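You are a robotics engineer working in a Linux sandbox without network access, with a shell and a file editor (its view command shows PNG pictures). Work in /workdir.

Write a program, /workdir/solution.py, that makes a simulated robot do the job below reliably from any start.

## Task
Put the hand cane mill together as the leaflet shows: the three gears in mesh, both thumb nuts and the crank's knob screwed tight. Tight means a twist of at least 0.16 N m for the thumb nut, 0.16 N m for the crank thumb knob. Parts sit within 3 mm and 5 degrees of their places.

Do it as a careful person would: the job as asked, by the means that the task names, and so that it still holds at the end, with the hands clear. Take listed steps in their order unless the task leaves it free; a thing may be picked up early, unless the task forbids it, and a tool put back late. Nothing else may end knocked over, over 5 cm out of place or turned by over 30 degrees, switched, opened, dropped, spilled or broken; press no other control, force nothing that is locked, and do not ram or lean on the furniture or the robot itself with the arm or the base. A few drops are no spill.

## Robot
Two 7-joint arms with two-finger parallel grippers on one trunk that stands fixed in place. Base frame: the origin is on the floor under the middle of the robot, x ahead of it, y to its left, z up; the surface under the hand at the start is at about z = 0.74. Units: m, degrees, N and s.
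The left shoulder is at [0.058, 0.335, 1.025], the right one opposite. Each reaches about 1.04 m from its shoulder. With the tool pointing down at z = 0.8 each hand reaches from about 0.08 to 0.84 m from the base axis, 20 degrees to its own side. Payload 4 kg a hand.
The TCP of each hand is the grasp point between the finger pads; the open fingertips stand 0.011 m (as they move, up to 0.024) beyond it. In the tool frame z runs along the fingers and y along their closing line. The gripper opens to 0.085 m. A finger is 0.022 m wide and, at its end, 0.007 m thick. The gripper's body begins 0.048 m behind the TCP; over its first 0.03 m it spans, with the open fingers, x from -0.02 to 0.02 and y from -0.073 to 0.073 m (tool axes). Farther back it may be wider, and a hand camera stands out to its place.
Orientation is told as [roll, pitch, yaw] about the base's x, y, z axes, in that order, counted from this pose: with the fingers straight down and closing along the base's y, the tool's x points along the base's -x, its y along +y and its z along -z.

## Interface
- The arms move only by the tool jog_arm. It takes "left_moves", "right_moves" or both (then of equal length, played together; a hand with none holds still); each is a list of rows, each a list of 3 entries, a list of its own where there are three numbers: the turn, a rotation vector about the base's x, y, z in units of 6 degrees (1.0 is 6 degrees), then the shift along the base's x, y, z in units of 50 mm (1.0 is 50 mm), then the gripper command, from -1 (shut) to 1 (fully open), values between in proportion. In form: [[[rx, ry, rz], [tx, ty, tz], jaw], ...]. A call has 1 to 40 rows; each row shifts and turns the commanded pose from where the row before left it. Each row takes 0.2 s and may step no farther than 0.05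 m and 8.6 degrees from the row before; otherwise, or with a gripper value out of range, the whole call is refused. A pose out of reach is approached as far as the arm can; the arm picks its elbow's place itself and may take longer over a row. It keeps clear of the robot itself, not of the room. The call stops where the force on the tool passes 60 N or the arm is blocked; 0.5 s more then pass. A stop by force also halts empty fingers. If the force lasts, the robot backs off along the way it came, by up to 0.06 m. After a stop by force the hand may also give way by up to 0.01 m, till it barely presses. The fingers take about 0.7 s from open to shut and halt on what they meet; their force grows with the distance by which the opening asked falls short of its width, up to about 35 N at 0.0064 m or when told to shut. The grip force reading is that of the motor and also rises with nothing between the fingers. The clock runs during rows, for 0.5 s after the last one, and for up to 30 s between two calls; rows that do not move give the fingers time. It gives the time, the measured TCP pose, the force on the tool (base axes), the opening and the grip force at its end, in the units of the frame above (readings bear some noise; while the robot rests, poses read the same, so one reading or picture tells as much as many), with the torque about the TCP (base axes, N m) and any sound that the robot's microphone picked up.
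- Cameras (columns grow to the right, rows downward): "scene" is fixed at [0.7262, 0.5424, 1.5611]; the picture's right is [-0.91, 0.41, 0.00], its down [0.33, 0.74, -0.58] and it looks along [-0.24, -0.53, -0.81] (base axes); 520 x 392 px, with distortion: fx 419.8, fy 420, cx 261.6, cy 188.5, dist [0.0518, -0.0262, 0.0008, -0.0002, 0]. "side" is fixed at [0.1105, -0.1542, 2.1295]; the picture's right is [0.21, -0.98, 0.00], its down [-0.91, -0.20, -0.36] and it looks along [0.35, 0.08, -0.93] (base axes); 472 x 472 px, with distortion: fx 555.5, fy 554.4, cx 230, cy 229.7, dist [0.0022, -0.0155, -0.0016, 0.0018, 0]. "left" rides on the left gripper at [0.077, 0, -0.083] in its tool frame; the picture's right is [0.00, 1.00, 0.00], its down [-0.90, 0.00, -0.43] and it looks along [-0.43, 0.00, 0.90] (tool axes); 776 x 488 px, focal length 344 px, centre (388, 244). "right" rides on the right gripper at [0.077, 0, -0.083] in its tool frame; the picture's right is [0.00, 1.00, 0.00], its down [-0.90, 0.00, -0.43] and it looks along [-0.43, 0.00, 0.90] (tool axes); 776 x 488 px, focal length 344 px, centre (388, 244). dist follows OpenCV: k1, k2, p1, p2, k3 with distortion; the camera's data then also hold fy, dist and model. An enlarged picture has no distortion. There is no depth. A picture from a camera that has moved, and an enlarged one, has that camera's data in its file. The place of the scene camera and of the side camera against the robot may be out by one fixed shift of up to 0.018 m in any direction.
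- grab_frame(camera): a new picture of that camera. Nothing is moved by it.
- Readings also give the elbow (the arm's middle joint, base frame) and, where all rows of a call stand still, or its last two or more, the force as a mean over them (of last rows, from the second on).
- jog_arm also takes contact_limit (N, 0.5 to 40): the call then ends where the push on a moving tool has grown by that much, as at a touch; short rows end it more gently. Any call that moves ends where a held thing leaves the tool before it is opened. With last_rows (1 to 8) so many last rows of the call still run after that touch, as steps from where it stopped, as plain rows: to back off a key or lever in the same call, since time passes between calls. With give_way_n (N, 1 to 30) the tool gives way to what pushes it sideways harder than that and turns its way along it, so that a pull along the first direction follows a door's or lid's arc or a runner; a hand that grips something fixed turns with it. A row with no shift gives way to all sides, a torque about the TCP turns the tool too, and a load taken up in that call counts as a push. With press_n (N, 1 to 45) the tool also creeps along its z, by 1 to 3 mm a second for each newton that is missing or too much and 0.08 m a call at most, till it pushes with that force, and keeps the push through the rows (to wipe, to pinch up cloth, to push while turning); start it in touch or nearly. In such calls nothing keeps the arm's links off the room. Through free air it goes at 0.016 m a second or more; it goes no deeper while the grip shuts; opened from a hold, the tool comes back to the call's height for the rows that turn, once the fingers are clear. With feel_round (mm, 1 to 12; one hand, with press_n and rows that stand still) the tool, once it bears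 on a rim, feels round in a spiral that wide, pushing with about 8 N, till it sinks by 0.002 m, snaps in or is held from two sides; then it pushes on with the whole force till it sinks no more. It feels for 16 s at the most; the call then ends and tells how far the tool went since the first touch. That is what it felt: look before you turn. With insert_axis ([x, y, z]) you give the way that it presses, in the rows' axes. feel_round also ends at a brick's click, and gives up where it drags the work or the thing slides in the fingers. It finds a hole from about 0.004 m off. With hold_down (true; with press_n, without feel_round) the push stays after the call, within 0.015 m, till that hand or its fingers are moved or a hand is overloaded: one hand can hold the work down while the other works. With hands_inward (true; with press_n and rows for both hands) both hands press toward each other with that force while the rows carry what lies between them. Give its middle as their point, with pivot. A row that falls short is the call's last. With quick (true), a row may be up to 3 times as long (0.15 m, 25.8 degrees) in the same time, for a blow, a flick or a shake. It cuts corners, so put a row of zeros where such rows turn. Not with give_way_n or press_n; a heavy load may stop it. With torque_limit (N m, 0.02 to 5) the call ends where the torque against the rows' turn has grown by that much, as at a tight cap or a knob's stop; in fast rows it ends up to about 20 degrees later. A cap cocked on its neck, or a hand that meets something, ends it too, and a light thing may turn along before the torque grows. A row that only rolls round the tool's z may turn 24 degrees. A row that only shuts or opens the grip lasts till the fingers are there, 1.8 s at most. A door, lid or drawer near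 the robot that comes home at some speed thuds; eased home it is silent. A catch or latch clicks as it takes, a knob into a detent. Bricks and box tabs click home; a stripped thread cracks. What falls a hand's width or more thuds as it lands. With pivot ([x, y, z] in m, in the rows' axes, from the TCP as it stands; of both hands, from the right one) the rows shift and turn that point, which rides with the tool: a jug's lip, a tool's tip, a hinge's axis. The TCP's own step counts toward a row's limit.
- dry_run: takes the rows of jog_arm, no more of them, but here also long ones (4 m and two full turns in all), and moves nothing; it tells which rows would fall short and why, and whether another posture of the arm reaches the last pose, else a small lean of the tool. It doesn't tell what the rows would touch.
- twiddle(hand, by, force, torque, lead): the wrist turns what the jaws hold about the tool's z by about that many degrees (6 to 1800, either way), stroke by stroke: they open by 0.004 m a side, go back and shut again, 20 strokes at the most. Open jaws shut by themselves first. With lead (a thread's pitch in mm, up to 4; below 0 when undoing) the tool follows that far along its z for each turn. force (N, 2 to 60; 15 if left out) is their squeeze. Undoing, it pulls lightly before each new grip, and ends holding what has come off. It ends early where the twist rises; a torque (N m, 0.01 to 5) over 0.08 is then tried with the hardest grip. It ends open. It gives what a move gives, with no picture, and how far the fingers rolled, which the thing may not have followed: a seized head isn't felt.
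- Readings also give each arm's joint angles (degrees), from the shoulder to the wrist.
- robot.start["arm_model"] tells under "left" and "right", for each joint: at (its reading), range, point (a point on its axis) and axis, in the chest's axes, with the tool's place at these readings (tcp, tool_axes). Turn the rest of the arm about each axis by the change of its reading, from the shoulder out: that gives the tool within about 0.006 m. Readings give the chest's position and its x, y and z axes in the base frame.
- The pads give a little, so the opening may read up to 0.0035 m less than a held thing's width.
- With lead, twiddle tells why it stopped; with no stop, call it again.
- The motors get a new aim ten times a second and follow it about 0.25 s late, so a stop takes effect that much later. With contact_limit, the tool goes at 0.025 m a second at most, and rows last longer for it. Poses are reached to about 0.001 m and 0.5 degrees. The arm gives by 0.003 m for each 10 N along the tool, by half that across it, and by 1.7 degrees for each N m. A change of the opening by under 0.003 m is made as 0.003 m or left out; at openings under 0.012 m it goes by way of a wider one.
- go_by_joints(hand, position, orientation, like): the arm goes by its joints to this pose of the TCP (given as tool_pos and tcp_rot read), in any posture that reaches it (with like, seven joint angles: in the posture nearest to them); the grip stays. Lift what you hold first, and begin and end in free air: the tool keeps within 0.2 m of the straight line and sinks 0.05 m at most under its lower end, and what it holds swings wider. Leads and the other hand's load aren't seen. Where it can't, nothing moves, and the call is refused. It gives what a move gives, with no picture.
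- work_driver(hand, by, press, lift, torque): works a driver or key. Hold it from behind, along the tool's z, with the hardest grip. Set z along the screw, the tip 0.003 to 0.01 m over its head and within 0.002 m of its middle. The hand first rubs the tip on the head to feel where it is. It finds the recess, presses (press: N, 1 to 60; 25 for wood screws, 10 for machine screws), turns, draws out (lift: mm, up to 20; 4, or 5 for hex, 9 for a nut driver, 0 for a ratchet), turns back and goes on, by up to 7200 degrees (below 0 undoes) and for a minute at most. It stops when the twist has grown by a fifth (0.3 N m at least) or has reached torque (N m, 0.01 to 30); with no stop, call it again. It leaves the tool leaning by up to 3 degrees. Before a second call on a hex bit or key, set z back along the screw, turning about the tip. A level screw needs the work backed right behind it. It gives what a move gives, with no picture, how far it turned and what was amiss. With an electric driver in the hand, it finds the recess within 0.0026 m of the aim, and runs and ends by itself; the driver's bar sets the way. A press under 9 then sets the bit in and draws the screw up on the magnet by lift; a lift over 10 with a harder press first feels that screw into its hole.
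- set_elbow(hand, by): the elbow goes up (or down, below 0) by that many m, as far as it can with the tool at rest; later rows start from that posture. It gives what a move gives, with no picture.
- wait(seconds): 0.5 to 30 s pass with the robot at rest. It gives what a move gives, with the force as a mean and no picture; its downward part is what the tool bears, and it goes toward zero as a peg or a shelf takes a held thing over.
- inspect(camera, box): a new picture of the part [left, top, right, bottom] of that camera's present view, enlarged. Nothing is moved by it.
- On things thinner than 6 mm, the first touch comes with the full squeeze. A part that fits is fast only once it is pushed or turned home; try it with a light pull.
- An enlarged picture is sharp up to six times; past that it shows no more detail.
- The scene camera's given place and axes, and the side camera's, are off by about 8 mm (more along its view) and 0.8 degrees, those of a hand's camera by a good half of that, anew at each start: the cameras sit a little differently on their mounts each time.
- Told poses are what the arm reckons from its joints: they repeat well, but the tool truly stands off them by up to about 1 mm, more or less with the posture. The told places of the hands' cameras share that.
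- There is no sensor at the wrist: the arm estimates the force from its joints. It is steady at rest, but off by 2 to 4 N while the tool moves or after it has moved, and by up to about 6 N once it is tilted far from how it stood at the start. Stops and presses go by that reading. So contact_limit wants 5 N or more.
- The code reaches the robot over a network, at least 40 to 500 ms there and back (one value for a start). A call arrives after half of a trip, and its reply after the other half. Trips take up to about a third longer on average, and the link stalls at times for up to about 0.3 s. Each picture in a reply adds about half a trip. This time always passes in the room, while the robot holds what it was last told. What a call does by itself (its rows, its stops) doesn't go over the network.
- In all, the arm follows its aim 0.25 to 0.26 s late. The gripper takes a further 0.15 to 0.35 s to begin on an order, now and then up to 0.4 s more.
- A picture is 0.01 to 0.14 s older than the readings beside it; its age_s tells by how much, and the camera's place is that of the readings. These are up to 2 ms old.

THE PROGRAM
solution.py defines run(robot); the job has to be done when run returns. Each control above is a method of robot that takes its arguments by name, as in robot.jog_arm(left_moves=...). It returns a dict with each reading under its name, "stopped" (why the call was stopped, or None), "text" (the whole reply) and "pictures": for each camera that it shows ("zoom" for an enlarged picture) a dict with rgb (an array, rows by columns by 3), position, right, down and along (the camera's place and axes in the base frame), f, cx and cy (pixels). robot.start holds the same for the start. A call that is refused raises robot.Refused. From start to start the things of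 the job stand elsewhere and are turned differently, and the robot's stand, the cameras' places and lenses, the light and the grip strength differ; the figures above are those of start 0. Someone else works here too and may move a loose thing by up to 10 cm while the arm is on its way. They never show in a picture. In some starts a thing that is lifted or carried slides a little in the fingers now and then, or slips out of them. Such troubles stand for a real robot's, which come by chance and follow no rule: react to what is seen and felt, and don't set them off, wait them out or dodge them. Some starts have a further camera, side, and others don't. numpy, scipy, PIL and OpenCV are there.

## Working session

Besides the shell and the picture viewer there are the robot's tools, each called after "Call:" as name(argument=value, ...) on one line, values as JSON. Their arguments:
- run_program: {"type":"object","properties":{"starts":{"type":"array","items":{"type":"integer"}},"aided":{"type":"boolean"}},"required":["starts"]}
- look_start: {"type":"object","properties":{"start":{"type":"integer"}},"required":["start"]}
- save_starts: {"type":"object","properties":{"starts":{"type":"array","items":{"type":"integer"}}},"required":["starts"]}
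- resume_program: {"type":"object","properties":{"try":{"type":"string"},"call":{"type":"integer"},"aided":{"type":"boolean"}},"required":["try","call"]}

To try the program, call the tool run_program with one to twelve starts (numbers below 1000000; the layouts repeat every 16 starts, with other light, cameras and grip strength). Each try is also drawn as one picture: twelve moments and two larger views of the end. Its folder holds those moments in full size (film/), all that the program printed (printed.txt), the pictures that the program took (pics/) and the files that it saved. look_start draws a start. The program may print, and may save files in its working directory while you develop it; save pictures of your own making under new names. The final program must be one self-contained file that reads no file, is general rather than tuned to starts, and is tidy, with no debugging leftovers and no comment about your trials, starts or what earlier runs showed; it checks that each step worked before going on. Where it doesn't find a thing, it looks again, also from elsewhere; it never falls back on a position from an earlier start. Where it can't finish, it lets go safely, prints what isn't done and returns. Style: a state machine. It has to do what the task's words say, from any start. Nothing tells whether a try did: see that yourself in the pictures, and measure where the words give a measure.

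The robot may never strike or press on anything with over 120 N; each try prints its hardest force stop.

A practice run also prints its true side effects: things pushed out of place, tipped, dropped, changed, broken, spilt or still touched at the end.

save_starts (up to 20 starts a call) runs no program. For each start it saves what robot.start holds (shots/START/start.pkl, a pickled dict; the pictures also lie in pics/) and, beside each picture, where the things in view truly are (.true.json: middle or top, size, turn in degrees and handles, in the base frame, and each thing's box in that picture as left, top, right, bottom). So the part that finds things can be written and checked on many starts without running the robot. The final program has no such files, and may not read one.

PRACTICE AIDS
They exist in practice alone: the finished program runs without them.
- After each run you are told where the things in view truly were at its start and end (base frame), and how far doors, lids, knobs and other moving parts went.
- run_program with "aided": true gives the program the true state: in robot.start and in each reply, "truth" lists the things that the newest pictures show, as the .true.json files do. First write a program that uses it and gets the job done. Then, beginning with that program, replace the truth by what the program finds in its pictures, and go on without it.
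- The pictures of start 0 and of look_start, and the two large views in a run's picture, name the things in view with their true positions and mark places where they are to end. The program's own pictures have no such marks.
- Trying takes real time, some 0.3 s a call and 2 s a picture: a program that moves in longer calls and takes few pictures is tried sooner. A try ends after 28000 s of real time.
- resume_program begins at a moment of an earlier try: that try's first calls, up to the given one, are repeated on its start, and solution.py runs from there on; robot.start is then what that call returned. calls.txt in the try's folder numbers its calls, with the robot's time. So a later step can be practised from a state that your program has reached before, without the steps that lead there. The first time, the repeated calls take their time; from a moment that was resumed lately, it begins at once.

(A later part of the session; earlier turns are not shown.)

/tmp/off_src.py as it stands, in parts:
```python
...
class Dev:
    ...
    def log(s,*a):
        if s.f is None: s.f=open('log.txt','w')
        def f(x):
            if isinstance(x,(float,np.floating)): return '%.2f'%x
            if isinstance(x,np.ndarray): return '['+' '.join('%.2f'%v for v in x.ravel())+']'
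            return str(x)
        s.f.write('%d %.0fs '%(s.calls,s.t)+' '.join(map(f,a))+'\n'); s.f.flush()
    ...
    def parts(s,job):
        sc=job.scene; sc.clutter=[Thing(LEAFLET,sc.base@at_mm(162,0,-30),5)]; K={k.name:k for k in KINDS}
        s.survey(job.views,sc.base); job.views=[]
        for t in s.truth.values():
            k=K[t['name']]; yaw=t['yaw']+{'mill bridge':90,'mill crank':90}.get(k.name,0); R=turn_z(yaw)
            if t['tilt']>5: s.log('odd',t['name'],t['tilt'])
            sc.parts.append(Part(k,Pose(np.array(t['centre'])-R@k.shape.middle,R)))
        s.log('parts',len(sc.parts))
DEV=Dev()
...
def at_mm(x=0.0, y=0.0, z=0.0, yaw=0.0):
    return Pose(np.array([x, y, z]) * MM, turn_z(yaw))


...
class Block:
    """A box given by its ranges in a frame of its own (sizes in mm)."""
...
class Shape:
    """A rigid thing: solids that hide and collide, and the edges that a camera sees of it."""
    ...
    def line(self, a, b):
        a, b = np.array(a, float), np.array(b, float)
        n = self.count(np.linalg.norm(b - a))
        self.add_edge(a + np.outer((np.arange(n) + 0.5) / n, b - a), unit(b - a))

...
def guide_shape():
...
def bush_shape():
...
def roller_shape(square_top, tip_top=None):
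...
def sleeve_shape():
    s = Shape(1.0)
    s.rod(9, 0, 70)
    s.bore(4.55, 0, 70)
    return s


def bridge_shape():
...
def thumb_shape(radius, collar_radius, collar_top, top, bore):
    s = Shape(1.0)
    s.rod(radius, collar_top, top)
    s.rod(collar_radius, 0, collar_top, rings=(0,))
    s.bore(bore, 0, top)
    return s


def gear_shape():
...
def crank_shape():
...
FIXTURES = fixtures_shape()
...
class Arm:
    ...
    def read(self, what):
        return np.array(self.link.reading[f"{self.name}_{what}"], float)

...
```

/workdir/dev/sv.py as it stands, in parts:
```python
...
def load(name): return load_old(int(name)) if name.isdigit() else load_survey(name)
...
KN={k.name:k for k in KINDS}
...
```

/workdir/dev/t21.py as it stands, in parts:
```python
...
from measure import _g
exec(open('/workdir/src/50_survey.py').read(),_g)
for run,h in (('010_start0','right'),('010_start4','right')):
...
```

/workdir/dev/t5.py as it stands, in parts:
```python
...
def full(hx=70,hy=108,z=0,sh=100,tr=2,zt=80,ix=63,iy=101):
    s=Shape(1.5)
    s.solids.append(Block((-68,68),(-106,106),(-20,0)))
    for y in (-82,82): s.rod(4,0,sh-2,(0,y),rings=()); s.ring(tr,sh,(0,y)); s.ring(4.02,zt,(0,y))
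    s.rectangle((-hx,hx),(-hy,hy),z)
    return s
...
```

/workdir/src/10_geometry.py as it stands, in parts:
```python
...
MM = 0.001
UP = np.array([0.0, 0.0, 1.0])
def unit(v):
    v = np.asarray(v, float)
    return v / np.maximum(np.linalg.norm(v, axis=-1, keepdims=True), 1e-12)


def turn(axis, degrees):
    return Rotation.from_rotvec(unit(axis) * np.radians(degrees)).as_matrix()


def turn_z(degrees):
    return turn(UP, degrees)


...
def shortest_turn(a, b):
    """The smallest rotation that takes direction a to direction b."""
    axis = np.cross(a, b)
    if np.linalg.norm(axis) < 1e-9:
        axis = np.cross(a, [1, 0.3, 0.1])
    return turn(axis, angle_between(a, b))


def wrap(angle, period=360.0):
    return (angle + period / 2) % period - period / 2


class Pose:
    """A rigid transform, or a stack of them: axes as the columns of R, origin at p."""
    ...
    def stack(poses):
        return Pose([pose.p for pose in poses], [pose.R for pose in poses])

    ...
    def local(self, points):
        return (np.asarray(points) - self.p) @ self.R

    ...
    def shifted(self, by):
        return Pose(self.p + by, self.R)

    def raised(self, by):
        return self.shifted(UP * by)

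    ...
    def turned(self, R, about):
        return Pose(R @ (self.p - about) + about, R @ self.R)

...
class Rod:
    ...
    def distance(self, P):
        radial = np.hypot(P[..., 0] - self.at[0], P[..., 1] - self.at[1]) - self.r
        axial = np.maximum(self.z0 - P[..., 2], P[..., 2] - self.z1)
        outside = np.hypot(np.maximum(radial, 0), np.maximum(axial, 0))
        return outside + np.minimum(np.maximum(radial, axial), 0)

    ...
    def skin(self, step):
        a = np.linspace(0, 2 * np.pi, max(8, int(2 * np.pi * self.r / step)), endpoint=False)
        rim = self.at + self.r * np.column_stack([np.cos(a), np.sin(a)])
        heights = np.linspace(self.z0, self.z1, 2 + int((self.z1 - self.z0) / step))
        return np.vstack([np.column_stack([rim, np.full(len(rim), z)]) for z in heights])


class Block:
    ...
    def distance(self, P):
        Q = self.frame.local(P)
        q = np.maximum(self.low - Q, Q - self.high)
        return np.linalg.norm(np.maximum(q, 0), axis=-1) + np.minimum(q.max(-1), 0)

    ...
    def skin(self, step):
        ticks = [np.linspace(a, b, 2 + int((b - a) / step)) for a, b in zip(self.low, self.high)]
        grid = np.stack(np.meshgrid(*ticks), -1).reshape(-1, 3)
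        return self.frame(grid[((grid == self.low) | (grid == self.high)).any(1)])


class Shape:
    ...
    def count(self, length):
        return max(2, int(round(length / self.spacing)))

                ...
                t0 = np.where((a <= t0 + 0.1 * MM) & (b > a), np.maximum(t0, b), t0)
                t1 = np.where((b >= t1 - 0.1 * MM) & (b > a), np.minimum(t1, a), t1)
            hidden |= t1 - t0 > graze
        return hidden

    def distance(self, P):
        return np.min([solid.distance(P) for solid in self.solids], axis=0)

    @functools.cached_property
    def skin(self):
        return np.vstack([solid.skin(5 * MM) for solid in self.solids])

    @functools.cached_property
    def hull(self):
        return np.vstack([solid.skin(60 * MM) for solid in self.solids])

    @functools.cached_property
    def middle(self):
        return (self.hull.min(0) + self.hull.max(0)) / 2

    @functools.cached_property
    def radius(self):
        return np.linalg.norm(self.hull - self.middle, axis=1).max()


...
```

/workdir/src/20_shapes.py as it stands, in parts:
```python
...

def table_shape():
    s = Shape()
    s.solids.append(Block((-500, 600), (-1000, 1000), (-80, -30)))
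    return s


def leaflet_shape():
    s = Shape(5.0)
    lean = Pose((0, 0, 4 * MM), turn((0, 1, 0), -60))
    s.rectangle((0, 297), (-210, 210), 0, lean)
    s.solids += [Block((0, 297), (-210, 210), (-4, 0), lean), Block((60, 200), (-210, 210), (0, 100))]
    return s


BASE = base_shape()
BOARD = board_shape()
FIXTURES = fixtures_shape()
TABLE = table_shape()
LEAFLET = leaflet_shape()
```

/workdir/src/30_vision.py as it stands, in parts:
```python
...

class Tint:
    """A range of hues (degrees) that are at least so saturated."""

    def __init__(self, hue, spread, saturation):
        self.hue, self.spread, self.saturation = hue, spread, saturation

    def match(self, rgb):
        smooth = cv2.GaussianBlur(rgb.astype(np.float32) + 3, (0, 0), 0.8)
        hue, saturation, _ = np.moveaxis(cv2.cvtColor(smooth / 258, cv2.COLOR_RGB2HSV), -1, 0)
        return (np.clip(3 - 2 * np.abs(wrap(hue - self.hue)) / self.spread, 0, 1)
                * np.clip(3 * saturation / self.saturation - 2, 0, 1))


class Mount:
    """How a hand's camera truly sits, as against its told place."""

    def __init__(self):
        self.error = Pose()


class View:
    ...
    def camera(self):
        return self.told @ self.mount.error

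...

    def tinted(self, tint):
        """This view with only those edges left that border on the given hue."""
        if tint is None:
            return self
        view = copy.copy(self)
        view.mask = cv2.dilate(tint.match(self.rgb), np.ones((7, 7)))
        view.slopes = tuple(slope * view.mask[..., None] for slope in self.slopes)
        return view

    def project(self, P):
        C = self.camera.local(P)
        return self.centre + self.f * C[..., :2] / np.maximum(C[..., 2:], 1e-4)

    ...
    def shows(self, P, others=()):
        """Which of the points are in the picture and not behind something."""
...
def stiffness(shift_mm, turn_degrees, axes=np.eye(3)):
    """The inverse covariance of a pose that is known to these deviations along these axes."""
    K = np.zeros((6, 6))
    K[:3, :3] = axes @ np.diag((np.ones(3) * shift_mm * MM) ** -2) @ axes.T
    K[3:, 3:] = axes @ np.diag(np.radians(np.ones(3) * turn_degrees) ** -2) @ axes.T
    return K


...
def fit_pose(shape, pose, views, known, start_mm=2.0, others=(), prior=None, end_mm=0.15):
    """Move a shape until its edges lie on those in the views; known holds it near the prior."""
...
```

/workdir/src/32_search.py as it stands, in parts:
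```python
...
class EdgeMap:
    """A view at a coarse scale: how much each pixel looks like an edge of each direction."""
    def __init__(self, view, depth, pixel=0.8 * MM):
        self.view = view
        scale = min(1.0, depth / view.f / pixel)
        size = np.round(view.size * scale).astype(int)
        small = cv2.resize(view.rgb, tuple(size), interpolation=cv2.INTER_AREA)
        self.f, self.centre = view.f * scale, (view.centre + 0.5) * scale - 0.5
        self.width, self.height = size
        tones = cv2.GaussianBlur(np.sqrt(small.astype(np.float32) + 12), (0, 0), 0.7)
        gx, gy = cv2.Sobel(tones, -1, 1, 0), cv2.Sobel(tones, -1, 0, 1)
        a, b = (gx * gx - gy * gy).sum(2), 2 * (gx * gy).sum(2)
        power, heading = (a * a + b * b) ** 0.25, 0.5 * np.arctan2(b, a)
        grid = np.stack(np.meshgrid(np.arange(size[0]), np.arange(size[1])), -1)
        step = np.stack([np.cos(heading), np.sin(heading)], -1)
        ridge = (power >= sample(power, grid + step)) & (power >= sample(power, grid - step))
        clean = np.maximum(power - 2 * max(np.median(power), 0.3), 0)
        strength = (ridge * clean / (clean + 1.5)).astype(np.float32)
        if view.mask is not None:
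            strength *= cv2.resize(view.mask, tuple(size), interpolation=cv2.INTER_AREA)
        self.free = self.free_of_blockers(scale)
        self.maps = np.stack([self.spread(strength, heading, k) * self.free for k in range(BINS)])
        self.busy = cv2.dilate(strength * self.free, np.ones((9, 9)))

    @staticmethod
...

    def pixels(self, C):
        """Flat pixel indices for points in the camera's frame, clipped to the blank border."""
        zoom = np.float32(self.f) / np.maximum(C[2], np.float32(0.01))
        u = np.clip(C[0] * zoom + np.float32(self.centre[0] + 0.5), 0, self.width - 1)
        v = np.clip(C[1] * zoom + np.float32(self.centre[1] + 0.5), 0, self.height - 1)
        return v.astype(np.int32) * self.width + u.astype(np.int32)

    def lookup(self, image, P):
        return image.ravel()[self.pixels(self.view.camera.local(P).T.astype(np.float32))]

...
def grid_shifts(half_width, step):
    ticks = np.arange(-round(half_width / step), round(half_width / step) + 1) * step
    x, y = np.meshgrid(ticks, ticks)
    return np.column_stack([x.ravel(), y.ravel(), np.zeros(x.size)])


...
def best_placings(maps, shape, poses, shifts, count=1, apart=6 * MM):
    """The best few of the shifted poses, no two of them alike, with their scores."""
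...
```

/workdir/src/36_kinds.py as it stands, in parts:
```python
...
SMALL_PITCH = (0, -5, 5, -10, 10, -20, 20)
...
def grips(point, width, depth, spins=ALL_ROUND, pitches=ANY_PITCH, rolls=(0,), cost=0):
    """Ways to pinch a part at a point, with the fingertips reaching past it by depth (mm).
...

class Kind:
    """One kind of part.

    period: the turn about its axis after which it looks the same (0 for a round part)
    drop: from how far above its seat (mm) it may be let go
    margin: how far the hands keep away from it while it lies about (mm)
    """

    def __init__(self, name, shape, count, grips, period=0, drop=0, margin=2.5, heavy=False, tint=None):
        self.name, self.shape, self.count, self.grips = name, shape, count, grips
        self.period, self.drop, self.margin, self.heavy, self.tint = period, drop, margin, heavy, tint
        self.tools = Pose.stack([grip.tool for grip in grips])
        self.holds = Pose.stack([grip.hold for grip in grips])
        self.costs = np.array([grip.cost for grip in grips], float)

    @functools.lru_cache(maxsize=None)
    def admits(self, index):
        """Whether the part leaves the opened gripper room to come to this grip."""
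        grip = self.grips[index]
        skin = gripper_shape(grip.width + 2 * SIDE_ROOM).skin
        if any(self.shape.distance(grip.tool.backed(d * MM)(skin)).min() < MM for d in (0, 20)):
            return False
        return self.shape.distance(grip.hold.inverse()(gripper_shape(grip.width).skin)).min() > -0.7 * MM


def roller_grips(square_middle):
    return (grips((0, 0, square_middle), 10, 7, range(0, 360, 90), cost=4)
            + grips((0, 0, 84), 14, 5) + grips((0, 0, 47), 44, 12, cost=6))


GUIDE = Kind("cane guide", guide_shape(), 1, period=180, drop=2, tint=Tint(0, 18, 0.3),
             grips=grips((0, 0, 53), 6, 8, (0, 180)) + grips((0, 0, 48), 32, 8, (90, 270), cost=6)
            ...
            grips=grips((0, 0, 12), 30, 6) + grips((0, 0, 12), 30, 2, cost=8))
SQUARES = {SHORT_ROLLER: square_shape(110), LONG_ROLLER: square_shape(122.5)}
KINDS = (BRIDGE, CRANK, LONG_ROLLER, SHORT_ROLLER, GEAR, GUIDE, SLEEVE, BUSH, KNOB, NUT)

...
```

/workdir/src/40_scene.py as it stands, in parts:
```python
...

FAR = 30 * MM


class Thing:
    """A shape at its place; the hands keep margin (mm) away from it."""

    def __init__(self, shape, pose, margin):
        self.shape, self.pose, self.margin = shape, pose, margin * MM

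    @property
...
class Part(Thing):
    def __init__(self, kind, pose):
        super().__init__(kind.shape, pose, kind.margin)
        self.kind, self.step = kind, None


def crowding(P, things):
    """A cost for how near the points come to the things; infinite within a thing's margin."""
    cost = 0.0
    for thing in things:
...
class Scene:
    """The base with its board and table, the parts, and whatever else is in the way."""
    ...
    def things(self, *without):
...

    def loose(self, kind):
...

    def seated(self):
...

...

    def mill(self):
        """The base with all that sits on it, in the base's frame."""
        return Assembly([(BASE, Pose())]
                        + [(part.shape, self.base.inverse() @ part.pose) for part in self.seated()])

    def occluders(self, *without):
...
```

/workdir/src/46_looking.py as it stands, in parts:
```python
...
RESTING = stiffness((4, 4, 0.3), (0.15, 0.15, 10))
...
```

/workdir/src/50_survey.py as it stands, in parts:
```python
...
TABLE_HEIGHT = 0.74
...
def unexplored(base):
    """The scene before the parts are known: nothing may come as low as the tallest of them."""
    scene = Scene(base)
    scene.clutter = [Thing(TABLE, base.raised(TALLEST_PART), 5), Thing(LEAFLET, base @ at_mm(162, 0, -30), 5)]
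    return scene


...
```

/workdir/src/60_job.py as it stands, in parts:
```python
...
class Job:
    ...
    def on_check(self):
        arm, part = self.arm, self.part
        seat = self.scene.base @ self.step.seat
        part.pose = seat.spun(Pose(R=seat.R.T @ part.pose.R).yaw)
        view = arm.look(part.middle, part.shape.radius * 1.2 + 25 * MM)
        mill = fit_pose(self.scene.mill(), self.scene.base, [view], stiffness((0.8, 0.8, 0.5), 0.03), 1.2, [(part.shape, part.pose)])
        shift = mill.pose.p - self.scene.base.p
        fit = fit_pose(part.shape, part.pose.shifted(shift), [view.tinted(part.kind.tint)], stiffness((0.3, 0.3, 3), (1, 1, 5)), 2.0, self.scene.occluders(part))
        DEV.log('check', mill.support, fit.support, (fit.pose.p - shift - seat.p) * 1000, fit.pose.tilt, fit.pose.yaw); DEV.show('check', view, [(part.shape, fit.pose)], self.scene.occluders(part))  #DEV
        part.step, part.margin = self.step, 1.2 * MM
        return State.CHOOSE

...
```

```bash
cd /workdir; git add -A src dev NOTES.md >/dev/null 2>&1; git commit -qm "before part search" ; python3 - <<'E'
import re
def sub(f,a,b,n=1):
    t=open(f).read(); assert t.count(a)>=1,(f,a); open(f,'w').write(t.replace(a,b) if n==0 else t.replace(a,b,n))
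f='src/30_vision.py'
t=open(f).read()
i=t.index('class Tint:'); j=t.index('class Mount:')
t=t[:i]+'''class Tint:
    """A range of colours: a hue with its spread (degrees), and ranges of saturation and brightness."""

    def __init__(self, hue=0, spread=360, saturation=(0, 1), value=(0, 1)):
        self.hue, self.spread, self.saturation, self.value = hue, spread, saturation, value

    def match(self, hsv):
        hue, *levels = np.moveaxis(hsv, -1, 0)
        match = np.clip(3 - 2 * np.abs(wrap(hue - self.hue)) / self.spread, 0, 1)
        for level, (low, high) in zip(levels, (self.saturation, self.value)):
            match = match * np.clip(1 + np.minimum(level - low, high - level) / 0.1, 0, 1)
        return match.astype(np.float32)


'''+t[j:]
t=t.replace('''    def tinted(self, tint):
        """This view with only those edges left that border on the given hue."""
        if tint is None:
            return self
        view = copy.copy(self)
        view.mask = cv2.dilate(tint.match(self.rgb), np.ones((7, 7)))
''','''    @functools.cached_property
    def hsv(self):
        smooth = cv2.GaussianBlur(self.rgb.astype(np.float32) + 3, (0, 0), 0.8)
        return cv2.cvtColor(smooth / 258, cv2.COLOR_RGB2HSV)

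    def tinted(self, tint):
        """This view with only those edges left that border on the given colours."""
        if tint is None:
            return self
        view = copy.copy(self)
        view.mask = cv2.dilate(tint.match(self.hsv), np.ones((7, 7)))
''')
open(f,'w').write(t)

f='src/32_search.py'
sub(f,"        self.busy = cv2.dilate(strength * self.free, np.ones((9, 9)))\n","        self.strength = strength * self.free\n")
sub(f,'''    def pixels(self, C):''','''    @functools.lru_cache(maxsize=None)
    def blobs(self, tint):
        """Where something of this colour may be: near its pixels and near edges."""
        colour = cv2.resize(tint.match(self.view.hsv), (self.width, self.height), interpolation=cv2.INTER_AREA)
        return cv2.dilate(colour, np.ones((9, 9))) * cv2.dilate(self.strength, np.ones((13, 13))) * self.free

    def pixels(self, C):''')

f='src/36_kinds.py'
t=open(f).read()
i=t.index('class Kind:'); j=t.index('    @functools.lru_cache(maxsize=None)\n    def admits')
t=t[:i]+'''class Looks:
    """How a kind of part shows when it lies about.

    rests: the tilts (degrees) in which it lies on a level top; leans: further tilts, against an edge
    spins: the turns about its own axis that a search has to tell apart
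    faint: whether its edges have to be picked out by its colour
    """

    def __init__(self, tint, rests, leans, spins=(0,), faint=False):
        self.tint, self.rests, self.leans, self.spins = tint, rests, leans, spins
        self.edge_tint = tint if faint else None


class Kind:
    """One kind of part.

    period: the turn about its axis after which it looks the same (0 for a round part)
    drop: from how far above its seat (mm) it may be let go
    margin: how far the hands keep away from it while it lies about (mm)
    """

    def __init__(self, name, shape, count, looks, grips, period=0, drop=0, margin=2.5, heavy=False):
        self.name, self.shape, self.count, self.looks, self.grips = name, shape, count, looks, grips
        self.period, self.drop, self.margin, self.heavy = period, drop, margin, heavy
        self.tools = Pose.stack([grip.tool for grip in grips])
        self.holds = Pose.stack([grip.hold for grip in grips])
        self.costs = np.array([grip.cost for grip in grips], float)

'''+t[j:]
i=t.index('GUIDE = Kind('); j=t.index('SQUARES =')
t=t[:i]+'''RED, GREEN = Tint(3, 18, (0.3, 1)), Tint(138, 25, (0.3, 1))
BRASS, STEEL, BLACK = Tint(38, 22, (0.3, 1)), Tint(saturation=(0, 0.2), value=(0.3, 1)), Tint(value=(0, 0.33))
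ROLLER_LOOKS = Looks(STEEL, (0, 90), (74, 82, 98, 106))
THUMB_LEANS = (15, 30, 45, 60, 75, 90, 120, 145, 165)

GUIDE = Kind("cane guide", guide_shape(), 1, Looks(RED, (0, 90), (60, 75, 105, 120), faint=True),
             grips((0, 0, 53), 6, 8, (0, 180)) + grips((0, 0, 48), 32, 8, (90, 270), cost=6)
             + grips((0, 0, 31), 32, 2, (90, 270), cost=15) + grips((0, 0, 11), 6, 8, (0, 180), cost=15),
             period=180, drop=2)
BUSH = Kind("bronze bush", bush_shape(), 3, Looks(BRASS, (0, 180, 70, 90), (18, 36, 54, 112, 135, 160)),
            grips((0, 0, 15.5), 28, 6) + grips((0, 0, 15.5), 28, 2.5, cost=5) + grips((0, 0, 5.5), 20, 3.5, cost=8),
            drop=5)
SHORT_ROLLER = Kind("short roller", roller_shape(110), 2, ROLLER_LOOKS, roller_grips(100), 90, 3, 5, heavy=True)
LONG_ROLLER = Kind("long roller", roller_shape(122.5, 134), 1, ROLLER_LOOKS, roller_grips(110), 90, 3, 5, heavy=True)
SLEEVE = Kind("spacer sleeve", sleeve_shape(), 2, Looks(BLACK, (0, 90), (70, 80)),
              grips((0, 0, 58), 18, 9) + grips((0, 0, 35), 18, 7, cost=6) + grips((0, 0, 12), 18, 9, cost=6),
              drop=12, margin=4)
BRIDGE = Kind("mill bridge", bridge_shape(), 1, Looks(GREEN, (0,), (8, 16), (0, 90, 180, 270)),
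              grips((0, 0, 5), 58, 4.5, (90, 270), SMALL_PITCH, (0, -4, 4, -8, 8))
              + grips((0, 0, 5), 58, 2, (90, 270), SMALL_PITCH, (0, -4, 4), cost=10),
              period=360, drop=6)
NUT = Kind("thumb nut", thumb_shape(14.8, 8, 4, 14, 4.3), 2, Looks(STEEL, (0, 180), THUMB_LEANS),
           grips((0, 0, 9), 30, 6) + grips((0, 0, 9), 30, 2, cost=8))
GEAR = Kind("brass gear", gear_shape(), 3, Looks(BRASS, (0, 180), (14, 28, 45, 90, 145, 165), (0, 7.5, 15, 22.5)),
            grips((0, 0, 16), 22, 4.5) + grips((0, 0, 16), 22, 1, cost=8)
            + grips((0, 0, 5), 54, 4, range(0, 360, 30), cost=20),
            period=90, drop=3)
CRANK = Kind("mill crank", crank_shape(), 1, Looks(STEEL, (0,), (15, 80, 95), (90, 270)),
             grips((0, 0, 6), 24, 4.5, (90, 270), SMALL_PITCH, (0, -4, 4))
             + grips((0, 28, 7), 16, 4, (90, 270), cost=20),
             period=360, drop=2)
KNOB = Kind("crank thumb knob", thumb_shape(15.15, 8.5, 6, 18, 3.4), 1, Looks(BLACK, (0, 180), THUMB_LEANS),
            grips((0, 0, 12), 30, 6) + grips((0, 0, 12), 30, 2, cost=8))
'''+t[j:]
open(f,'w').write(t)
for f in ('src/46_looking.py','src/60_job.py'): sub(f,'kind.tint','kind.looks.edge_tint',0)
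sub('src/10_geometry.py','''    @functools.cached_property
    def radius(self):''','''    @functools.cached_property
    def flesh(self):
        """Some points a little inside, where its colour shows."""
        return self.middle + 0.8 * (self.skin[::1 + len(self.skin) // 60] - self.middle)

    @functools.cached_property
    def radius(self):''')
sub('src/40_scene.py','''    def mill(self):''','''    def tops(self):
        """The level tops that a part can come to lie on, in the base's frame."""
        tops = [TABLE_TOP, BOARD_TOP, RAIL_TOPS, BASE_TOP]
        return tops + [BRIDGE_TOP for part in self.seated() if part.kind is BRIDGE]

    def depth(self, P, things):
        """How deep each point lies inside the things (below 0 outside them)."""
        return -np.min([thing.shape.distance(thing.pose.local(P)) for thing in things], 0)

    def mill(self):''')
sub('src/40_scene.py','''FAR = 30 * MM
''','''FAR = 30 * MM

Top = collections.namedtuple("Top", "z x y")
TABLE_TOP = Top(-30, (-440, 340), (-560, 620))
BOARD_TOP = Top(-22, (-170, 149), (-400, 400))
RAIL_TOPS = Top(-14, (55, 125), (-329, -201))
BASE_TOP = Top(0, (-68, 68), (-104, 104))
BRIDGE_TOP = Top(80, (-29, 29), (-98, 98))
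''')
E
cat > src/48_finding.py <<'E'
# ---------------------------------------------------------------- finding the parts

LOOSE = stiffness((4, 4, 2), (5, 5, 10))
Finding = collections.namedtuple("Finding", "score evidence kind pose")


@functools.lru_cache(maxsize=None)
def attitudes(kind, tilt):
    """The part at this tilt in all headings, its lowest point level with the origin and its middle above it."""
    shape, step = kind.shape, np.degrees(3.5 * MM / kind.shape.radius)
    if tilt % 180:
        headings = np.linspace(0, 360, int(360 * np.sin(np.radians(tilt)) ** 0.5 / step), endpoint=False)
        turns = [turn_z(a) @ turn((1, 0, 0), tilt) @ turn_z(b) for a in headings for b in kind.looks.spins]
    else:
        spins = np.arange(0, kind.period, step) if kind.period > 90 else kind.looks.spins
        turns = [turn((1, 0, 0), tilt) @ turn_z(spin) for spin in spins]
    return [Pose((*(-R @ shape.middle)[:2], -(shape.skin @ R[2]).min()), R) for R in turns]


def footings(scene, top, step, slack, near=None):
    """A grid of the places on a top that are within slack of lying open, all or those near = (spot, radius)."""
    x, y = np.meshgrid(np.arange(*top.x, step / MM), np.arange(*top.y, step / MM))
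    spots = scene.base(np.column_stack([x.ravel(), y.ravel(), np.full(x.size, top.z)]) * MM)
    if near:
        spots = spots[np.linalg.norm((spots - near[0])[:, :2], axis=1) < near[1]]
    probes = [(0, 0, 3 * MM)] + [(*turn_z(a)[0, :2] * slack, 3 * MM) for a in range(0, 360, 90)]
    return spots[np.any([scene.depth(spots + probe, scene.fixed[:3]) < 0 for probe in probes], 0)]


def likely_poses(scene, kind, maps, tilts, step, near):
    """Poses in which the part's edges and colour roughly agree with the pictures, with their scores."""
    found = []
    for top in scene.tops():
        grid = footings(scene, top, step, 0.7 * kind.shape.radius, near)
        for tilt in tilts if len(grid) else ():
            poses = attitudes(kind, tilt)
            rise = poses[0](kind.shape.middle)
            seeing = np.array([m.lookup(m.free, grid + rise) for m in maps])
            blobs = sum(m.lookup(m.blobs(kind.looks.tint), grid + rise) for m in maps)
            likely = np.flatnonzero(blobs > 0.45 * np.maximum(seeing.sum(0), 1))
            likely = likely[scene.depth(grid[likely] + rise, scene.things()) < 0]
            tiles = np.floor((grid[likely, :2] - (near[0][:2] - near[1] if near else 0)) / 0.06) @ (1, 1000)
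            for tile in np.unique(tiles):
                members = likely[tiles == tile]
                centre = grid[members].mean(0)
                watching = [m for m, share in zip(maps, seeing[:, members].mean(1)) if share > 0.3]
                watching.sort(key=lambda m: np.linalg.norm(m.view.camera.p - centre))
                found += best_placings(watching[:5], kind.shape, [pose.shifted(centre) for pose in poses],
                                       grid[members] - centre, 2, 3 * step)
    return sorted(found, key=lambda entry: -entry[0])


def colour_share(kind, pose, views, others):
    P, matches = pose(kind.shape.flesh), [np.zeros(1)]
    for view in views:
        u, v = view.project(P[view.shows(P, others)]).round().astype(int).T
        matches.append(kind.looks.tint.match(view.hsv[v, u]))
    return float(np.concatenate(matches).mean())


def at_rest(scene, kind, pose):
    """The pose made exact, if it is nearly one in which the part lies on a level top."""
    tilt = min(kind.looks.rests, key=lambda rest: abs(rest - pose.tilt))
    if abs(tilt - pose.tilt) > np.degrees(1.5 * MM / kind.shape.radius) + 1:
        return None
    axis = unit(pose.axis * [1, 1, 0]) * np.sin(np.radians(tilt)) + UP * np.cos(np.radians(tilt))
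    pose = pose.turned(shortest_turn(pose.axis, axis), pose(kind.shape.middle))
    bottom = pose(kind.shape.skin)[:, 2].min() - scene.base.p[2]
    gap = min((top.z * MM - bottom for top in scene.tops()), key=abs)
    return pose.raised(gap) if abs(gap) < 3 * MM else None


def judge(scene, kind, pose, views, end_mm):
    """Fit a likely pose closely, and rate it by its edges, its colour and the room that it has."""
    others, middle = scene.occluders(), pose(kind.shape.middle)
    views = sorted((view for view in views if view.shows(pose(kind.shape.flesh)).mean() > 0.3),
                   key=lambda view: np.linalg.norm(view.camera.p - middle))[:5]
    edges = [view.tinted(kind.looks.edge_tint) for view in views]
    fit = fit_pose(kind.shape, pose, edges, LOOSE, 2.0, others, end_mm=end_mm)
    rest = at_rest(scene, kind, fit.pose)
    if rest:
        fit = fit_pose(kind.shape, rest, edges, RESTING, 0.8, others, end_mm=end_mm)
    solid = [thing for thing in scene.things() if thing.shape is not FIXTURES]
    overlap = scene.depth(fit.pose(kind.shape.skin), solid).max()
    score = ((fit.support - (0 if rest else 0.03)) * min(1, 0.4 + colour_share(kind, fit.pose, views, others))
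             * min(1, fit.count / 60) * (overlap < 3 * MM))
    return Finding(score, (score - 0.3) * fit.count, kind, fit.pose)


def findings(scene, kind, maps, tilts, step, count, near=None, end_mm=0.3):
    """The likeliest few poses, several to a place, fitted closely."""
    chosen = []
    for _, pose in likely_poses(scene, kind, maps, tilts, step, near):
        middle = pose(kind.shape.middle)
        rivals = [other for other in chosen if np.linalg.norm(other(kind.shape.middle) - middle) < 20 * MM]
        if len(chosen) < count and len(rivals) < (count if near and near[1] < FAR else 3):
            chosen.append(pose)
    return [judge(scene, kind, pose, [m.view for m in maps], end_mm) for pose in chosen]
E
cat > dev/t31.py <<'E'
from sv import *
import time
def truthname(T,f):
    m=f.pose(f.kind.shape.middle); t=min(T,key=lambda t:np.linalg.norm(np.array(t['centre'])-m)); d=np.linalg.norm(np.array(t['centre'])-m)*1000
    return (t['name'][-6:]+'/%d d%.0f'%(t['tilt'],d)) if d<18 else 'NONE(%d,%d)'%tuple(m[:2]*1000)
for name in sys.argv[1:]:
    V,b,T=load(name); sc=Scene(b); sc.clutter=[]
    t0=time.time(); maps=[EdgeMap(v,0.33,1.4*MM) for v in V]
    for kind in KINDS:
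        t0=time.time(); F=findings(sc,kind,maps,kind.looks.rests,3*MM,3*kind.count+5); F.sort(key=lambda f:-f.score)
        print(name,kind.name,'%.1fs'%(time.time()-t0),' | '.join('%.2f t%.0f %s'%(f.score,f.pose.tilt,truthname(T,f)) for f in F[:2*kind.count+3]))
E
cd dev; python3 t31.py 011_start4
```

```text
011_start4 mill bridge 5.7s 0.29 t0 NONE(718,-413) | 0.23 t2 NONE(718,-474) | 0.21 t3 bridge/0 d4 | 0.18 t3 bridge/0 d4 | 0.16 t0 NONE(749,-448)
011_start4 mill crank 23.7s 0.50 t0  crank/0 d0 | 0.34 t3  crank/0 d3 | 0.21 t6 NONE(787,-128) | 0.20 t0 NONE(860,-257) | 0.19 t2 NONE(784,-71)
011_start4 long roller 14.3s 0.38 t0 roller/0 d2 | 0.38 t0 roller/0 d2 | 0.35 t0 roller/0 d12 | 0.35 t0 roller/0 d12 | 0.32 t0 roller/0 d11
011_start4 short roller 12.5s 0.39 t0 roller/0 d1 | 0.39 t0 roller/0 d1 | 0.36 t0 roller/0 d12 | 0.35 t0 roller/0 d12 | 0.34 t0 roller/0 d1 | 0.16 t90 NONE(850,-277) | 0.14 t87 NONE(852,-271)
011_start4 brass gear 2.9s 0.39 t0 s gear/0 d1 | 0.39 t0 s gear/0 d1 | 0.36 t0 s gear/0 d1 | 0.35 t0 s gear/0 d1 | 0.23 t180 s gear/0 d1 | 0.18 t0 s gear/0 d9 | 0.07 t5 NONE(942,-163) | 0.06 t168 NONE(895,-255) | 0.05 t6 NONE(899,-255)
011_start4 cane guide 2.3s 0.48 t0  guide/0 d1 | 0.20 t0  guide/0 d7 | 0.17 t6 NONE(526,-740) | 0.16 t0 NONE(190,-452) | 0.09 t5 NONE(510,-729)
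011_start4 spacer sleeve 5.5s 0.72 t0 sleeve/0 d2 | 0.55 t0 sleeve/0 d1 | 0.55 t0 sleeve/0 d1 | 0.39 t0 sleeve/0 d2 | 0.28 t0 NONE(807,-302) | 0.20 t90 NONE(672,-666) | 0.20 t90 NONE(672,-666)
011_start4 bronze bush 3.3s 0.50 t0 e bush/0 d3 | 0.50 t0 e bush/0 d3 | 0.49 t0 e bush/0 d2 | 0.37 t7 e bush/0 d2 | 0.29 t171 e bush/0 d2 | 0.29 t173 e bush/0 d1 | 0.24 t103 e bush/0 d7 | 0.24 t54 e bush/0 d4 | 0.21 t70 NONE(911,-262)
011_start4 crank thumb knob 1.4s 0.62 t0 NONE(654,-497) | 0.32 t174 e bush/0 d1 | 0.29 t0 e bush/0 d2 | 0.24 t180 e bush/0 d2 | 0.21 t0 e bush/0 d3
011_start4 thumb nut 1.7s 0.44 t0 mb nut/0 d1 | 0.39 t0 mb nut/0 d3 | 0.30 t179 mb nut/0 d3 | 0.28 t172 mb nut/0 d3 | 0.17 t180 e bush/0 d2 | 0.16 t0 e bush/0 d4 | 0.16 t0 e bush/0 d4bash: git: command not found
```

```bash
cd /workdir; mkdir -p bak; cp -r src bak/src_a; cat > dev/ed.py <<'E'
def sub(f,a,b,n=1):
    f='/workdir/src/'+f if not f.startswith('/') else f
    t=open(f).read(); assert t.count(a)>=1,(f,a); open(f,'w').write(t.replace(a,b) if n==0 else t.replace(a,b,n))
def between(f,a,b,new):
    f='/workdir/src/'+f; t=open(f).read(); i=t.index(a); j=t.index(b,i) if b else len(t); open(f,'w').write(t[:i]+new+t[j:])
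E
cd dev; python3 - <<'E'
from ed import *
sub('32_search.py','np.ones((13, 13))','np.ones((21, 21))')
between('20_shapes.py','def leaflet_shape','BASE = ','''def leaflet_shape():
    s = Shape(3.0)
    lean = Pose((0, 0, 4 * MM), turn((0, 1, 0), -60))
    foot, high = lean(np.array([0, 210, 0]) * MM) / MM, lean(np.array([170, 210, 0]) * MM) / MM
    mirrored = np.array([1, -1, 1])
    s.line(foot, high)
    s.line(foot * mirrored, high * mirrored)
    s.spacing = 6
    s.line(foot, foot * mirrored)
    s.solids += [Block((0, 297), (-210, 210), (-4, 0), lean), Block((60, 200), (-209, 209), (0, 100))]
    return s


''')
open('/workdir/src/48_finding.py','a').write('''

def survey_maps(views):
    return [EdgeMap(view, view.camera.p[2] - TABLE_HEIGHT, 1.4 * MM) for view in views]


def find_leaflet(scene, views):
    """The leaflet on its stand behind the board; where it doesn't show, all that room counts as taken."""
    maps = [EdgeMap(view, 0.33, 2.5 * MM) for view in views]
    found = []
    for x, y in itertools.product((190, 255, 320), (-130, -65, 0, 65, 130)):
        poses = [scene.base @ at_mm(x, y, TABLE_TOP.z, yaw) for yaw in np.arange(-36, 36.1, 1.2)]
        found += best_placings(maps, LEAFLET, poses, grid_shifts(32 * MM, 4 * MM), 2, 12 * MM)
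    fits = [fit_pose(LEAFLET, pose, views, stiffness((5, 5, 0.3), (0.1, 0.1, 2)), 3, end_mm=0.8)
            for _, pose in sorted(found, key=lambda entry: -entry[0])[:8]]
    fit = max(fits, key=lambda fit: fit.support)
    DEV.log('leaflet', [round(f.support, 2) for f in fits], scene.base.local(fit.pose.p) * 1000, fit.pose.yaw)  #DEV
    return Thing(LEAFLET, fit.pose, 5) if fit.support > 0.3 else Thing(BACKGROUND, scene.base, 5)


def find_cloths(scene, views):
    """Boxes round the orange patches on the table that are too large for a part."""
    x, y = np.meshgrid(np.arange(*TABLE_TOP.x, 5), np.arange(TABLE_TOP.y[0] - 100, TABLE_TOP.y[1], 5))
    grid = np.column_stack([x.ravel(), y.ravel(), np.full(x.size, TABLE_TOP.z + 15)])
    P, votes, seeing = scene.base(grid * MM), np.zeros(len(grid)), np.zeros(len(grid))
    for view in views:
        seen = view.shows(P)
        u, v = view.project(P[seen]).round().astype(int).T
        votes[seen] += ORANGE.match(view.hsv[v, u])
        seeing += seen
    mask = (votes > 0.5 * np.maximum(seeing, 1)).reshape(x.shape).astype(np.uint8)
    mask = cv2.morphologyEx(cv2.morphologyEx(mask, cv2.MORPH_CLOSE, np.ones((3, 3))), cv2.MORPH_OPEN, np.ones((7, 7)))
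    count, labels = cv2.connectedComponents(mask)
    cloths = []
    for patch in (grid[labels.ravel() == label, :2] for label in range(1, count)):
        if len(patch) * 5 * 5 > 80 * 80:
            middle, (length, width), yaw = cv2.minAreaRect(patch.astype(np.float32))
            shape = Shape()
            shape.solids.append(Block((-length / 2, length / 2), (-width / 2, width / 2), (0, 50)))
            cloths.append(Thing(shape, scene.base @ at_mm(*middle, TABLE_TOP.z, yaw), 1))
            DEV.log('cloth', np.array(middle), length, width, yaw)  #DEV
    return cloths


def sort_rollers(scene, views):
    """Call that one of the loose rollers long which the long shape suits best."""
    def gain(part):
        rest = scene.without(part)
        return np.diff([judge(rest, kind, part.pose, views, 0.3).evidence for kind in (SHORT_ROLLER, LONG_ROLLER)])[0]

    for long in scene.loose(LONG_ROLLER):
        long.trade_kinds(max([long] + scene.loose(SHORT_ROLLER), key=gain))


def find_parts(scene, views, near=None):
    """Add those of the missing parts that show in the views."""
    maps = survey_maps(views)
    for family, leaning in itertools.product(FAMILIES, (False, True)):
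        found = []
        for kind in filter(scene.missing, family):
            tilts = kind.looks.leans if leaning else kind.looks.rests
            step = 4 * MM if kind.shape.radius > 50 * MM else 3 * MM
            found += findings(scene, kind, maps, tilts, step, 3 * scene.missing(kind) + 5, near)
        DEV.log('  search', family[0].name, leaning, sorted((round(f.score, 2) for f in found), reverse=True)[:12]) if found else 0  #DEV
        for score, _, kind, pose in sorted(found, key=lambda finding: -finding.score):
            if score > 0.3 and scene.missing(kind) and scene.has_room(kind, pose):
                scene.parts.append(Part(kind, pose))
                DEV.log('found', kind.name, score, pose(kind.shape.middle) * 1000, 'tilt', pose.tilt)  #DEV
                scene.parts[-1].score = score  #DEV
    sort_rollers(scene, views)
''')
sub('48_finding.py','''    solid = [thing for thing in scene.things() if thing.shape is not FIXTURES]
    overlap = scene.depth(fit.pose(kind.shape.skin), solid).max()
''','')
sub('48_finding.py','(overlap < 3 * MM))','scene.has_room(kind, fit.pose))')
sub('40_scene.py','''    def mill(self):''','''    def has_room(self, kind, pose):
        solid = [thing for thing in self.things() if thing.shape is not FIXTURES]
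        return self.depth(pose(np.vstack([kind.shape.skin, kind.shape.flesh])), solid).max() < 3 * MM

    def missing(self, kind):
        return kind.count - sum(part.kind is kind for part in self.parts)

    def without(self, part):
        scene = copy.copy(self)
        scene.parts = [other for other in self.parts if other is not part]
        return scene

    def mill(self):''')
sub('40_scene.py','''        self.kind, self.step = kind, None
''','''        self.kind, self.step = kind, None

    def trade_kinds(self, other):
        self.kind, other.kind = other.kind, self.kind
        self.shape, other.shape = self.kind.shape, other.kind.shape
''')
sub('36_kinds.py','KINDS = (BRIDGE, CRANK, LONG_ROLLER, SHORT_ROLLER, GEAR, GUIDE, SLEEVE, BUSH, KNOB, NUT)','''FAMILIES = ([BRIDGE], [GEAR], [GUIDE], [BUSH], [SLEEVE], [LONG_ROLLER, SHORT_ROLLER], [CRANK], [KNOB], [NUT])
KINDS = [kind for family in FAMILIES for kind in family]''')
sub('36_kinds.py','RED, GREEN = Tint(3, 18, (0.3, 1)), Tint(138, 25, (0.3, 1))','RED, GREEN, ORANGE = Tint(3, 18, (0.3, 1)), Tint(138, 25, (0.3, 1)), Tint(28, 14, (0.6, 1))')
sub('20_shapes.py','''def table_shape():
    s = Shape()
    s.solids.append(Block((-500, 600), (-1000, 1000), (-80, -30)))
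    return s
''','''def box_shape(x, y, z):
    s = Shape()
    s.solids.append(Block(x, y, z))
    return s
''')
sub('20_shapes.py','TABLE = table_shape()','TABLE = box_shape((-500, 600), (-1000, 1000), (-80, -30))')
sub('20_shapes.py','LEAFLET = leaflet_shape()','LEAFLET = leaflet_shape()\nBACKGROUND = Shape()\nBACKGROUND.solids.append(Block((0, 330), (-240, 240), (-200, 0), at_mm(162, 0, -26) @ Pose(R=turn((0, 1, 0), -60))))')
sub('48_finding.py','''            shape = Shape()
            shape.solids.append(Block((-length / 2, length / 2), (-width / 2, width / 2), (0, 50)))
''','''            shape = box_shape((-length / 2, length / 2), (-width / 2, width / 2), (0, 50))
''')
sub('50_survey.py','Thing(LEAFLET, base @ at_mm(162, 0, -30), 5)','Thing(BACKGROUND, base, 5)')
E
cat > t32.py <<'E'
from sv import *
import time,io
for name in sys.argv[1:]:
    V,b,T=load(name); sc=Scene(b); t0=time.time(); DEV.f=open(f'/tmp/find_{name}.txt','w')
    sc.clutter=[find_leaflet(sc,V)]+find_cloths(sc,V); find_parts(sc,V)
    pickle.dump(([(p.kind.name,p.pose.p,p.pose.R) for p in sc.parts],[(c.pose.p,c.pose.R,c.shape.hull) for c in sc.clutter]),open(f'/tmp/found_{name}.pkl','wb'))
    out=[]; used=set(); T=list({(t['name'],tuple(t['centre'])):t for t in T}.values())
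    for t in T:
        c=[p for p in sc.parts if p.kind.name==t['name']]; p=min(c,key=lambda p:np.linalg.norm(p.middle-t['centre'])) if c else None
        d=np.linalg.norm(p.middle-t['centre'])*1000 if p else 999
        if d>12: out.append('MISS %s/%d'%(t['name'],t['tilt'])); continue
        used.add(id(p)); dt=abs(p.pose.tilt-t['tilt'])
        if t['tilt']>3 or d>4 or dt>3 or p.score<.34: out.append('%s/%d t%.0f d%.0f s%.2f'%(t['name'].split()[-1],t['tilt'],p.pose.tilt,d,p.score))
    out+=['%s %s t%.0f s%.2f'%('knob' if p.kind is KNOB else 'FALSE '+p.kind.name,(p.middle*1000).round(),p.pose.tilt,p.score) for p in sc.parts if id(p) not in used]
    L=open(f'/tmp/find_{name}.txt').read().split('\n')
    print(name,'%.0fs'%(time.time()-t0),' | '.join(out),'\n    ',' ; '.join(l[5:] for l in L if 'leaflet' in l or 'cloth' in l),flush=True)
E
export OMP_NUM_THREADS=1 OPENBLAS_NUM_THREADS=1; (python3 t32.py 1 2 3 6 7 010_start0 011_start4 > /tmp/o1 2>&1 &  python3 t32.py 9 11 12 13 14 011_start8 011_start15 > /tmp/o2 2>&1; wait); cat /tmp/o1 /tmp/o2
```

```text
Still running in the background as job /tmp/bash_jobs.1000/f312f9f2cb8b (pid 3886).bash:  3895 Killed                     python3 t32.py 9 11 12 13 14 011_start8 011_start15 > /tmp/o2 2>&1
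```

```bash
cat /tmp/o1 /tmp/o2; free -m; ps aux | grep t32 | head -3
```

```text
1 85s bush/180 t180 d2 s0.47 | MISS spacer sleeve/0 | MISS mill crank/0 | MISS thumb nut/13 | FALSE spacer sleeve [696. 250. 784.] t0 s0.80 | FALSE mill crank [986. 391. 766.] t3 s0.62 | knob [ 735. -449.  756.] t0 s0.65 | FALSE thumb nut [ 446. -239.  746.] t0 s0.52 
     leaflet [0.16, 0.17, 0.16, 0.13, 0.1, 0.12, 0.16, 0.08] [155.82 78.01 -29.78] -21.56 ; cloth [-37.50 -530.00] 210.00 215.00 90.00
2 86s roller/90 t90 d1 s0.43 | gear/0 t0 d2 s0.33 | gear/0 t0 d2 s0.33 | MISS bronze bush/0 | MISS spacer sleeve/0 | nut/0 t7 d2 s0.39 | FALSE bronze bush [441. 180. 751.] t0 s0.61 | FALSE spacer sleeve [627. 211. 783.] t0 s0.70 | knob [ 655. -547.  756.] t0 s0.56 
     leaflet [0.73, 0.51, 0.42, 0.39, 0.38, 0.29, 0.44, 0.37] [161.84 0.04 -30.10] -0.00 ; cloth [-37.50 -535.00] 210.00 215.00 90.00
3 108s MISS bronze bush/0 | MISS short roller/0 | MISS brass gear/0 | roller/90 t90 d2 s0.36 | MISS brass gear/0 | MISS spacer sleeve/0 | nut/0 t8 d3 s0.53 | nut/13 t11 d2 s0.48 | FALSE bronze bush [528. 179. 757.] t0 s0.56 | FALSE spacer sleeve [761. 144. 783.] t0 s0.59 | FALSE short roller [963. 174. 764.] t85 s0.33 | knob [ 605. -527.  756.] t0 s0.47 
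     leaflet [0.74, 0.8, 0.46, 0.43, 0.42, 0.42, 0.43, 0.51] [161.37 0.11 -30.46] 0.56 ; cloth [-45.00 -535.00] 210.00 210.00 90.00
6 107s roller/0 t0 d3 s0.33 | gear/15 t15 d2 s0.33 | MISS brass gear/0 | MISS bronze bush/0 | roller/0 t1 d3 s0.31 | MISS brass gear/0 | MISS thumb nut/0 | FALSE bronze bush [485. 118. 757.] t0 s0.56 | knob [ 616. -529.  755.] t0 s0.57 | FALSE thumb nut [663.  59. 754.] t0 s0.45 
     leaflet [0.49, 0.75, 0.52, 0.52, 0.47, 0.4, 0.43, 0.42] [162.98 -1.73 -32.46] -0.38 ; cloth [-35.00 -535.00] 210.00 220.00 90.00
7 158s gear/11 t11 d2 s0.32 | MISS bronze bush/0 | roller/90 t90 d1 s0.38 | MISS brass gear/0 | gear/0 t0 d1 s0.32 | FALSE bronze bush [475. -62. 757.] t0 s0.55 | knob [ 651. -624.  756.] t0 s0.64 
     leaflet [0.73, 0.47, 0.2, 0.5, 0.35, 0.38, 0.38, 0.32] [161.63 1.70 -29.66] -0.29 ; cloth [-32.50 -542.50] 235.00 225.00 90.00
9 98s gear/13 t13 d2 s0.46 | roller/90 t90 d1 s0.52 | gear/12 t11 d2 s0.38 | MISS spacer sleeve/0 | nut/41 t19 d6 s0.36 | FALSE spacer sleeve [643. 241. 775.] t0 s0.77 | knob [ 650. -509.  756.] t0 s0.74 
     leaflet [0.84, 0.52, 0.43, 0.44, 0.45, 0.43, 0.31, 0.55] [161.40 0.70 -30.05] 0.13 ; cloth [-37.50 -535.00] 210.00 215.00 90.00
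11 92s roller/90 t90 d2 s0.45 | gear/13 t13 d2 s0.43 | MISS bronze bush/70 | MISS spacer sleeve/0 | FALSE bronze bush [540. 211. 758.] t0 s0.65 | FALSE spacer sleeve [619. 199. 783.] t0 s0.79 | knob [ 637. -518.  756.] t0 s0.73 
     leaflet [0.75, 0.49, 0.29, 0.47, 0.47, 0.36, 0.43, 0.4] [161.20 0.02 -29.30] 0.07 ; cloth [-35.00 -535.00] 210.00 220.00 90.00
12 111s gear/18 t17 d1 s0.49 | bush/70 t70 d1 s0.56 | bush/180 t180 d1 s0.56 | MISS spacer sleeve/0 | FALSE spacer sleeve [841. 207. 775.] t0 s0.77 | knob [ 637. -550.  756.] t0 s0.69 
     leaflet [0.35, 0.29, 0.28, 0.26, 0.25, 0.25, 0.13, 0.16] [158.91 15.48 -29.48] -4.28 ; cloth [-35.00 -535.00] 210.00 220.00 90.00
13 91s roller/90 t90 d1 s0.45 | MISS bronze bush/0 | roller/90 t90 d2 s0.42 | FALSE bronze bush [443. 240. 749.] t0 s0.59 | knob [ 647. -555.  756.] t0 s0.63 
     leaflet [0.74, 0.63, 0.31, 0.51, 0.33, 0.57, 0.19, 0.34] [206.82 -5.41 -29.25] -8.65 ; cloth [-37.50 -532.50] 205.00 215.00 90.00
               total        used        free      shared  buff/cache   available
Mem:            3984        2601        1438          13         137        1383
Swap:              0           0           0
agent     3919  0.0  0.0   4320  2672 ?        S    04:15   0:00 grep t32
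```

```bash
kill -- -$(cat /tmp/bash_jobs.1000/f312f9f2cb8b/pid); pkill -f t32.py; cd /workdir/dev; cat > t33.py <<'E'
from sv import *
for name in ['1','2','3','6','7','9','11','12','13']:
    T=pickle.load(open(f'/workdir/runs/005_start{name}/truth.pkl','rb')); F,C=pickle.load(open(f'/tmp/found_{name}.pkl','rb'))
    for kn in ('spacer sleeve','bronze bush','thumb nut','mill crank'):
        a=sorted(tuple(int(round(x*1000)) for x in t['centre'][:2]) for t in T if t['name']==kn); b=sorted(tuple(int(round(x*1000)) for x in Pose(p,R)(KN[kn].shape.middle)[:2]) for n,p,R in F if n==kn)
        if len(a)!=len(b) or any(min(np.hypot(x[0]-y[0],x[1]-y[1]) for y in b)>8 for x in a): print(name,kn,'T',a,'F',b)
E
python3 t33.py; grep -A17 -- '--- 1 ' ../truth_all.txt | grep -E 'sleeve|nut|crank' | cut -c1-60
```

```text
1 spacer sleeve T [(696, 248), (738, 262)] F [(696, 250), (696, 250)]
1 thumb nut T [(445, -241), (547, 0)] F [(446, -239), (446, -239)]
1 mill crank T [(707, -329)] F [(986, 391)]
2 spacer sleeve T [(580, 207), (628, 209)] F [(627, 211), (627, 211)]
2 bronze bush T [(357, 81), (442, 180), (488, 6)] F [(357, 82), (441, 180), (441, 180)]
3 spacer sleeve T [(640, 159), (761, 141)] F [(761, 143), (761, 144)]
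3 bronze bush T [(402, 164), (439, 43), (528, 177)] F [(440, 44), (528, 179), (528, 179)]
6 bronze bush T [(369, 107), (396, 23), (484, 116)] F [(369, 109), (485, 118), (485, 118)]
6 thumb nut T [(424, -134), (661, 57)] F [(663, 59), (663, 59)]
7 bronze bush T [(474, -61), (476, 82), (503, -11)] F [(475, -62), (475, -62), (477, 81)]
9 spacer sleeve T [(642, 240), (768, 116)] F [(643, 241), (643, 241)]
11 spacer sleeve T [(620, 199), (721, 53)] F [(619, 199), (619, 199)]
11 bronze bush T [(448, -145), (460, 197), (541, 211)] F [(459, 197), (540, 211), (540, 211)]
12 spacer sleeve T [(641, 206), (843, 206)] F [(841, 207), (841, 207)]
13 bronze bush T [(443, 241), (446, 93), (552, 28)] F [(443, 240), (443, 240), (553, 27)]
   mill crank [0.707, -0.329, 0.776] [0.154, 0.031, 0.056] -
   spacer sleeve [0.696, 0.248, 0.783] [0.018, 0.018, 0.07] 
   spacer sleeve [0.738, 0.262, 0.783] [0.018, 0.018, 0.07] 
   thumb nut [0.445, -0.241, 0.747] [0.03, 0.03, 0.014] 63.0
   thumb nut [0.547, 0.0, 0.749] [0.03, 0.03, 0.014] -172.0 
```

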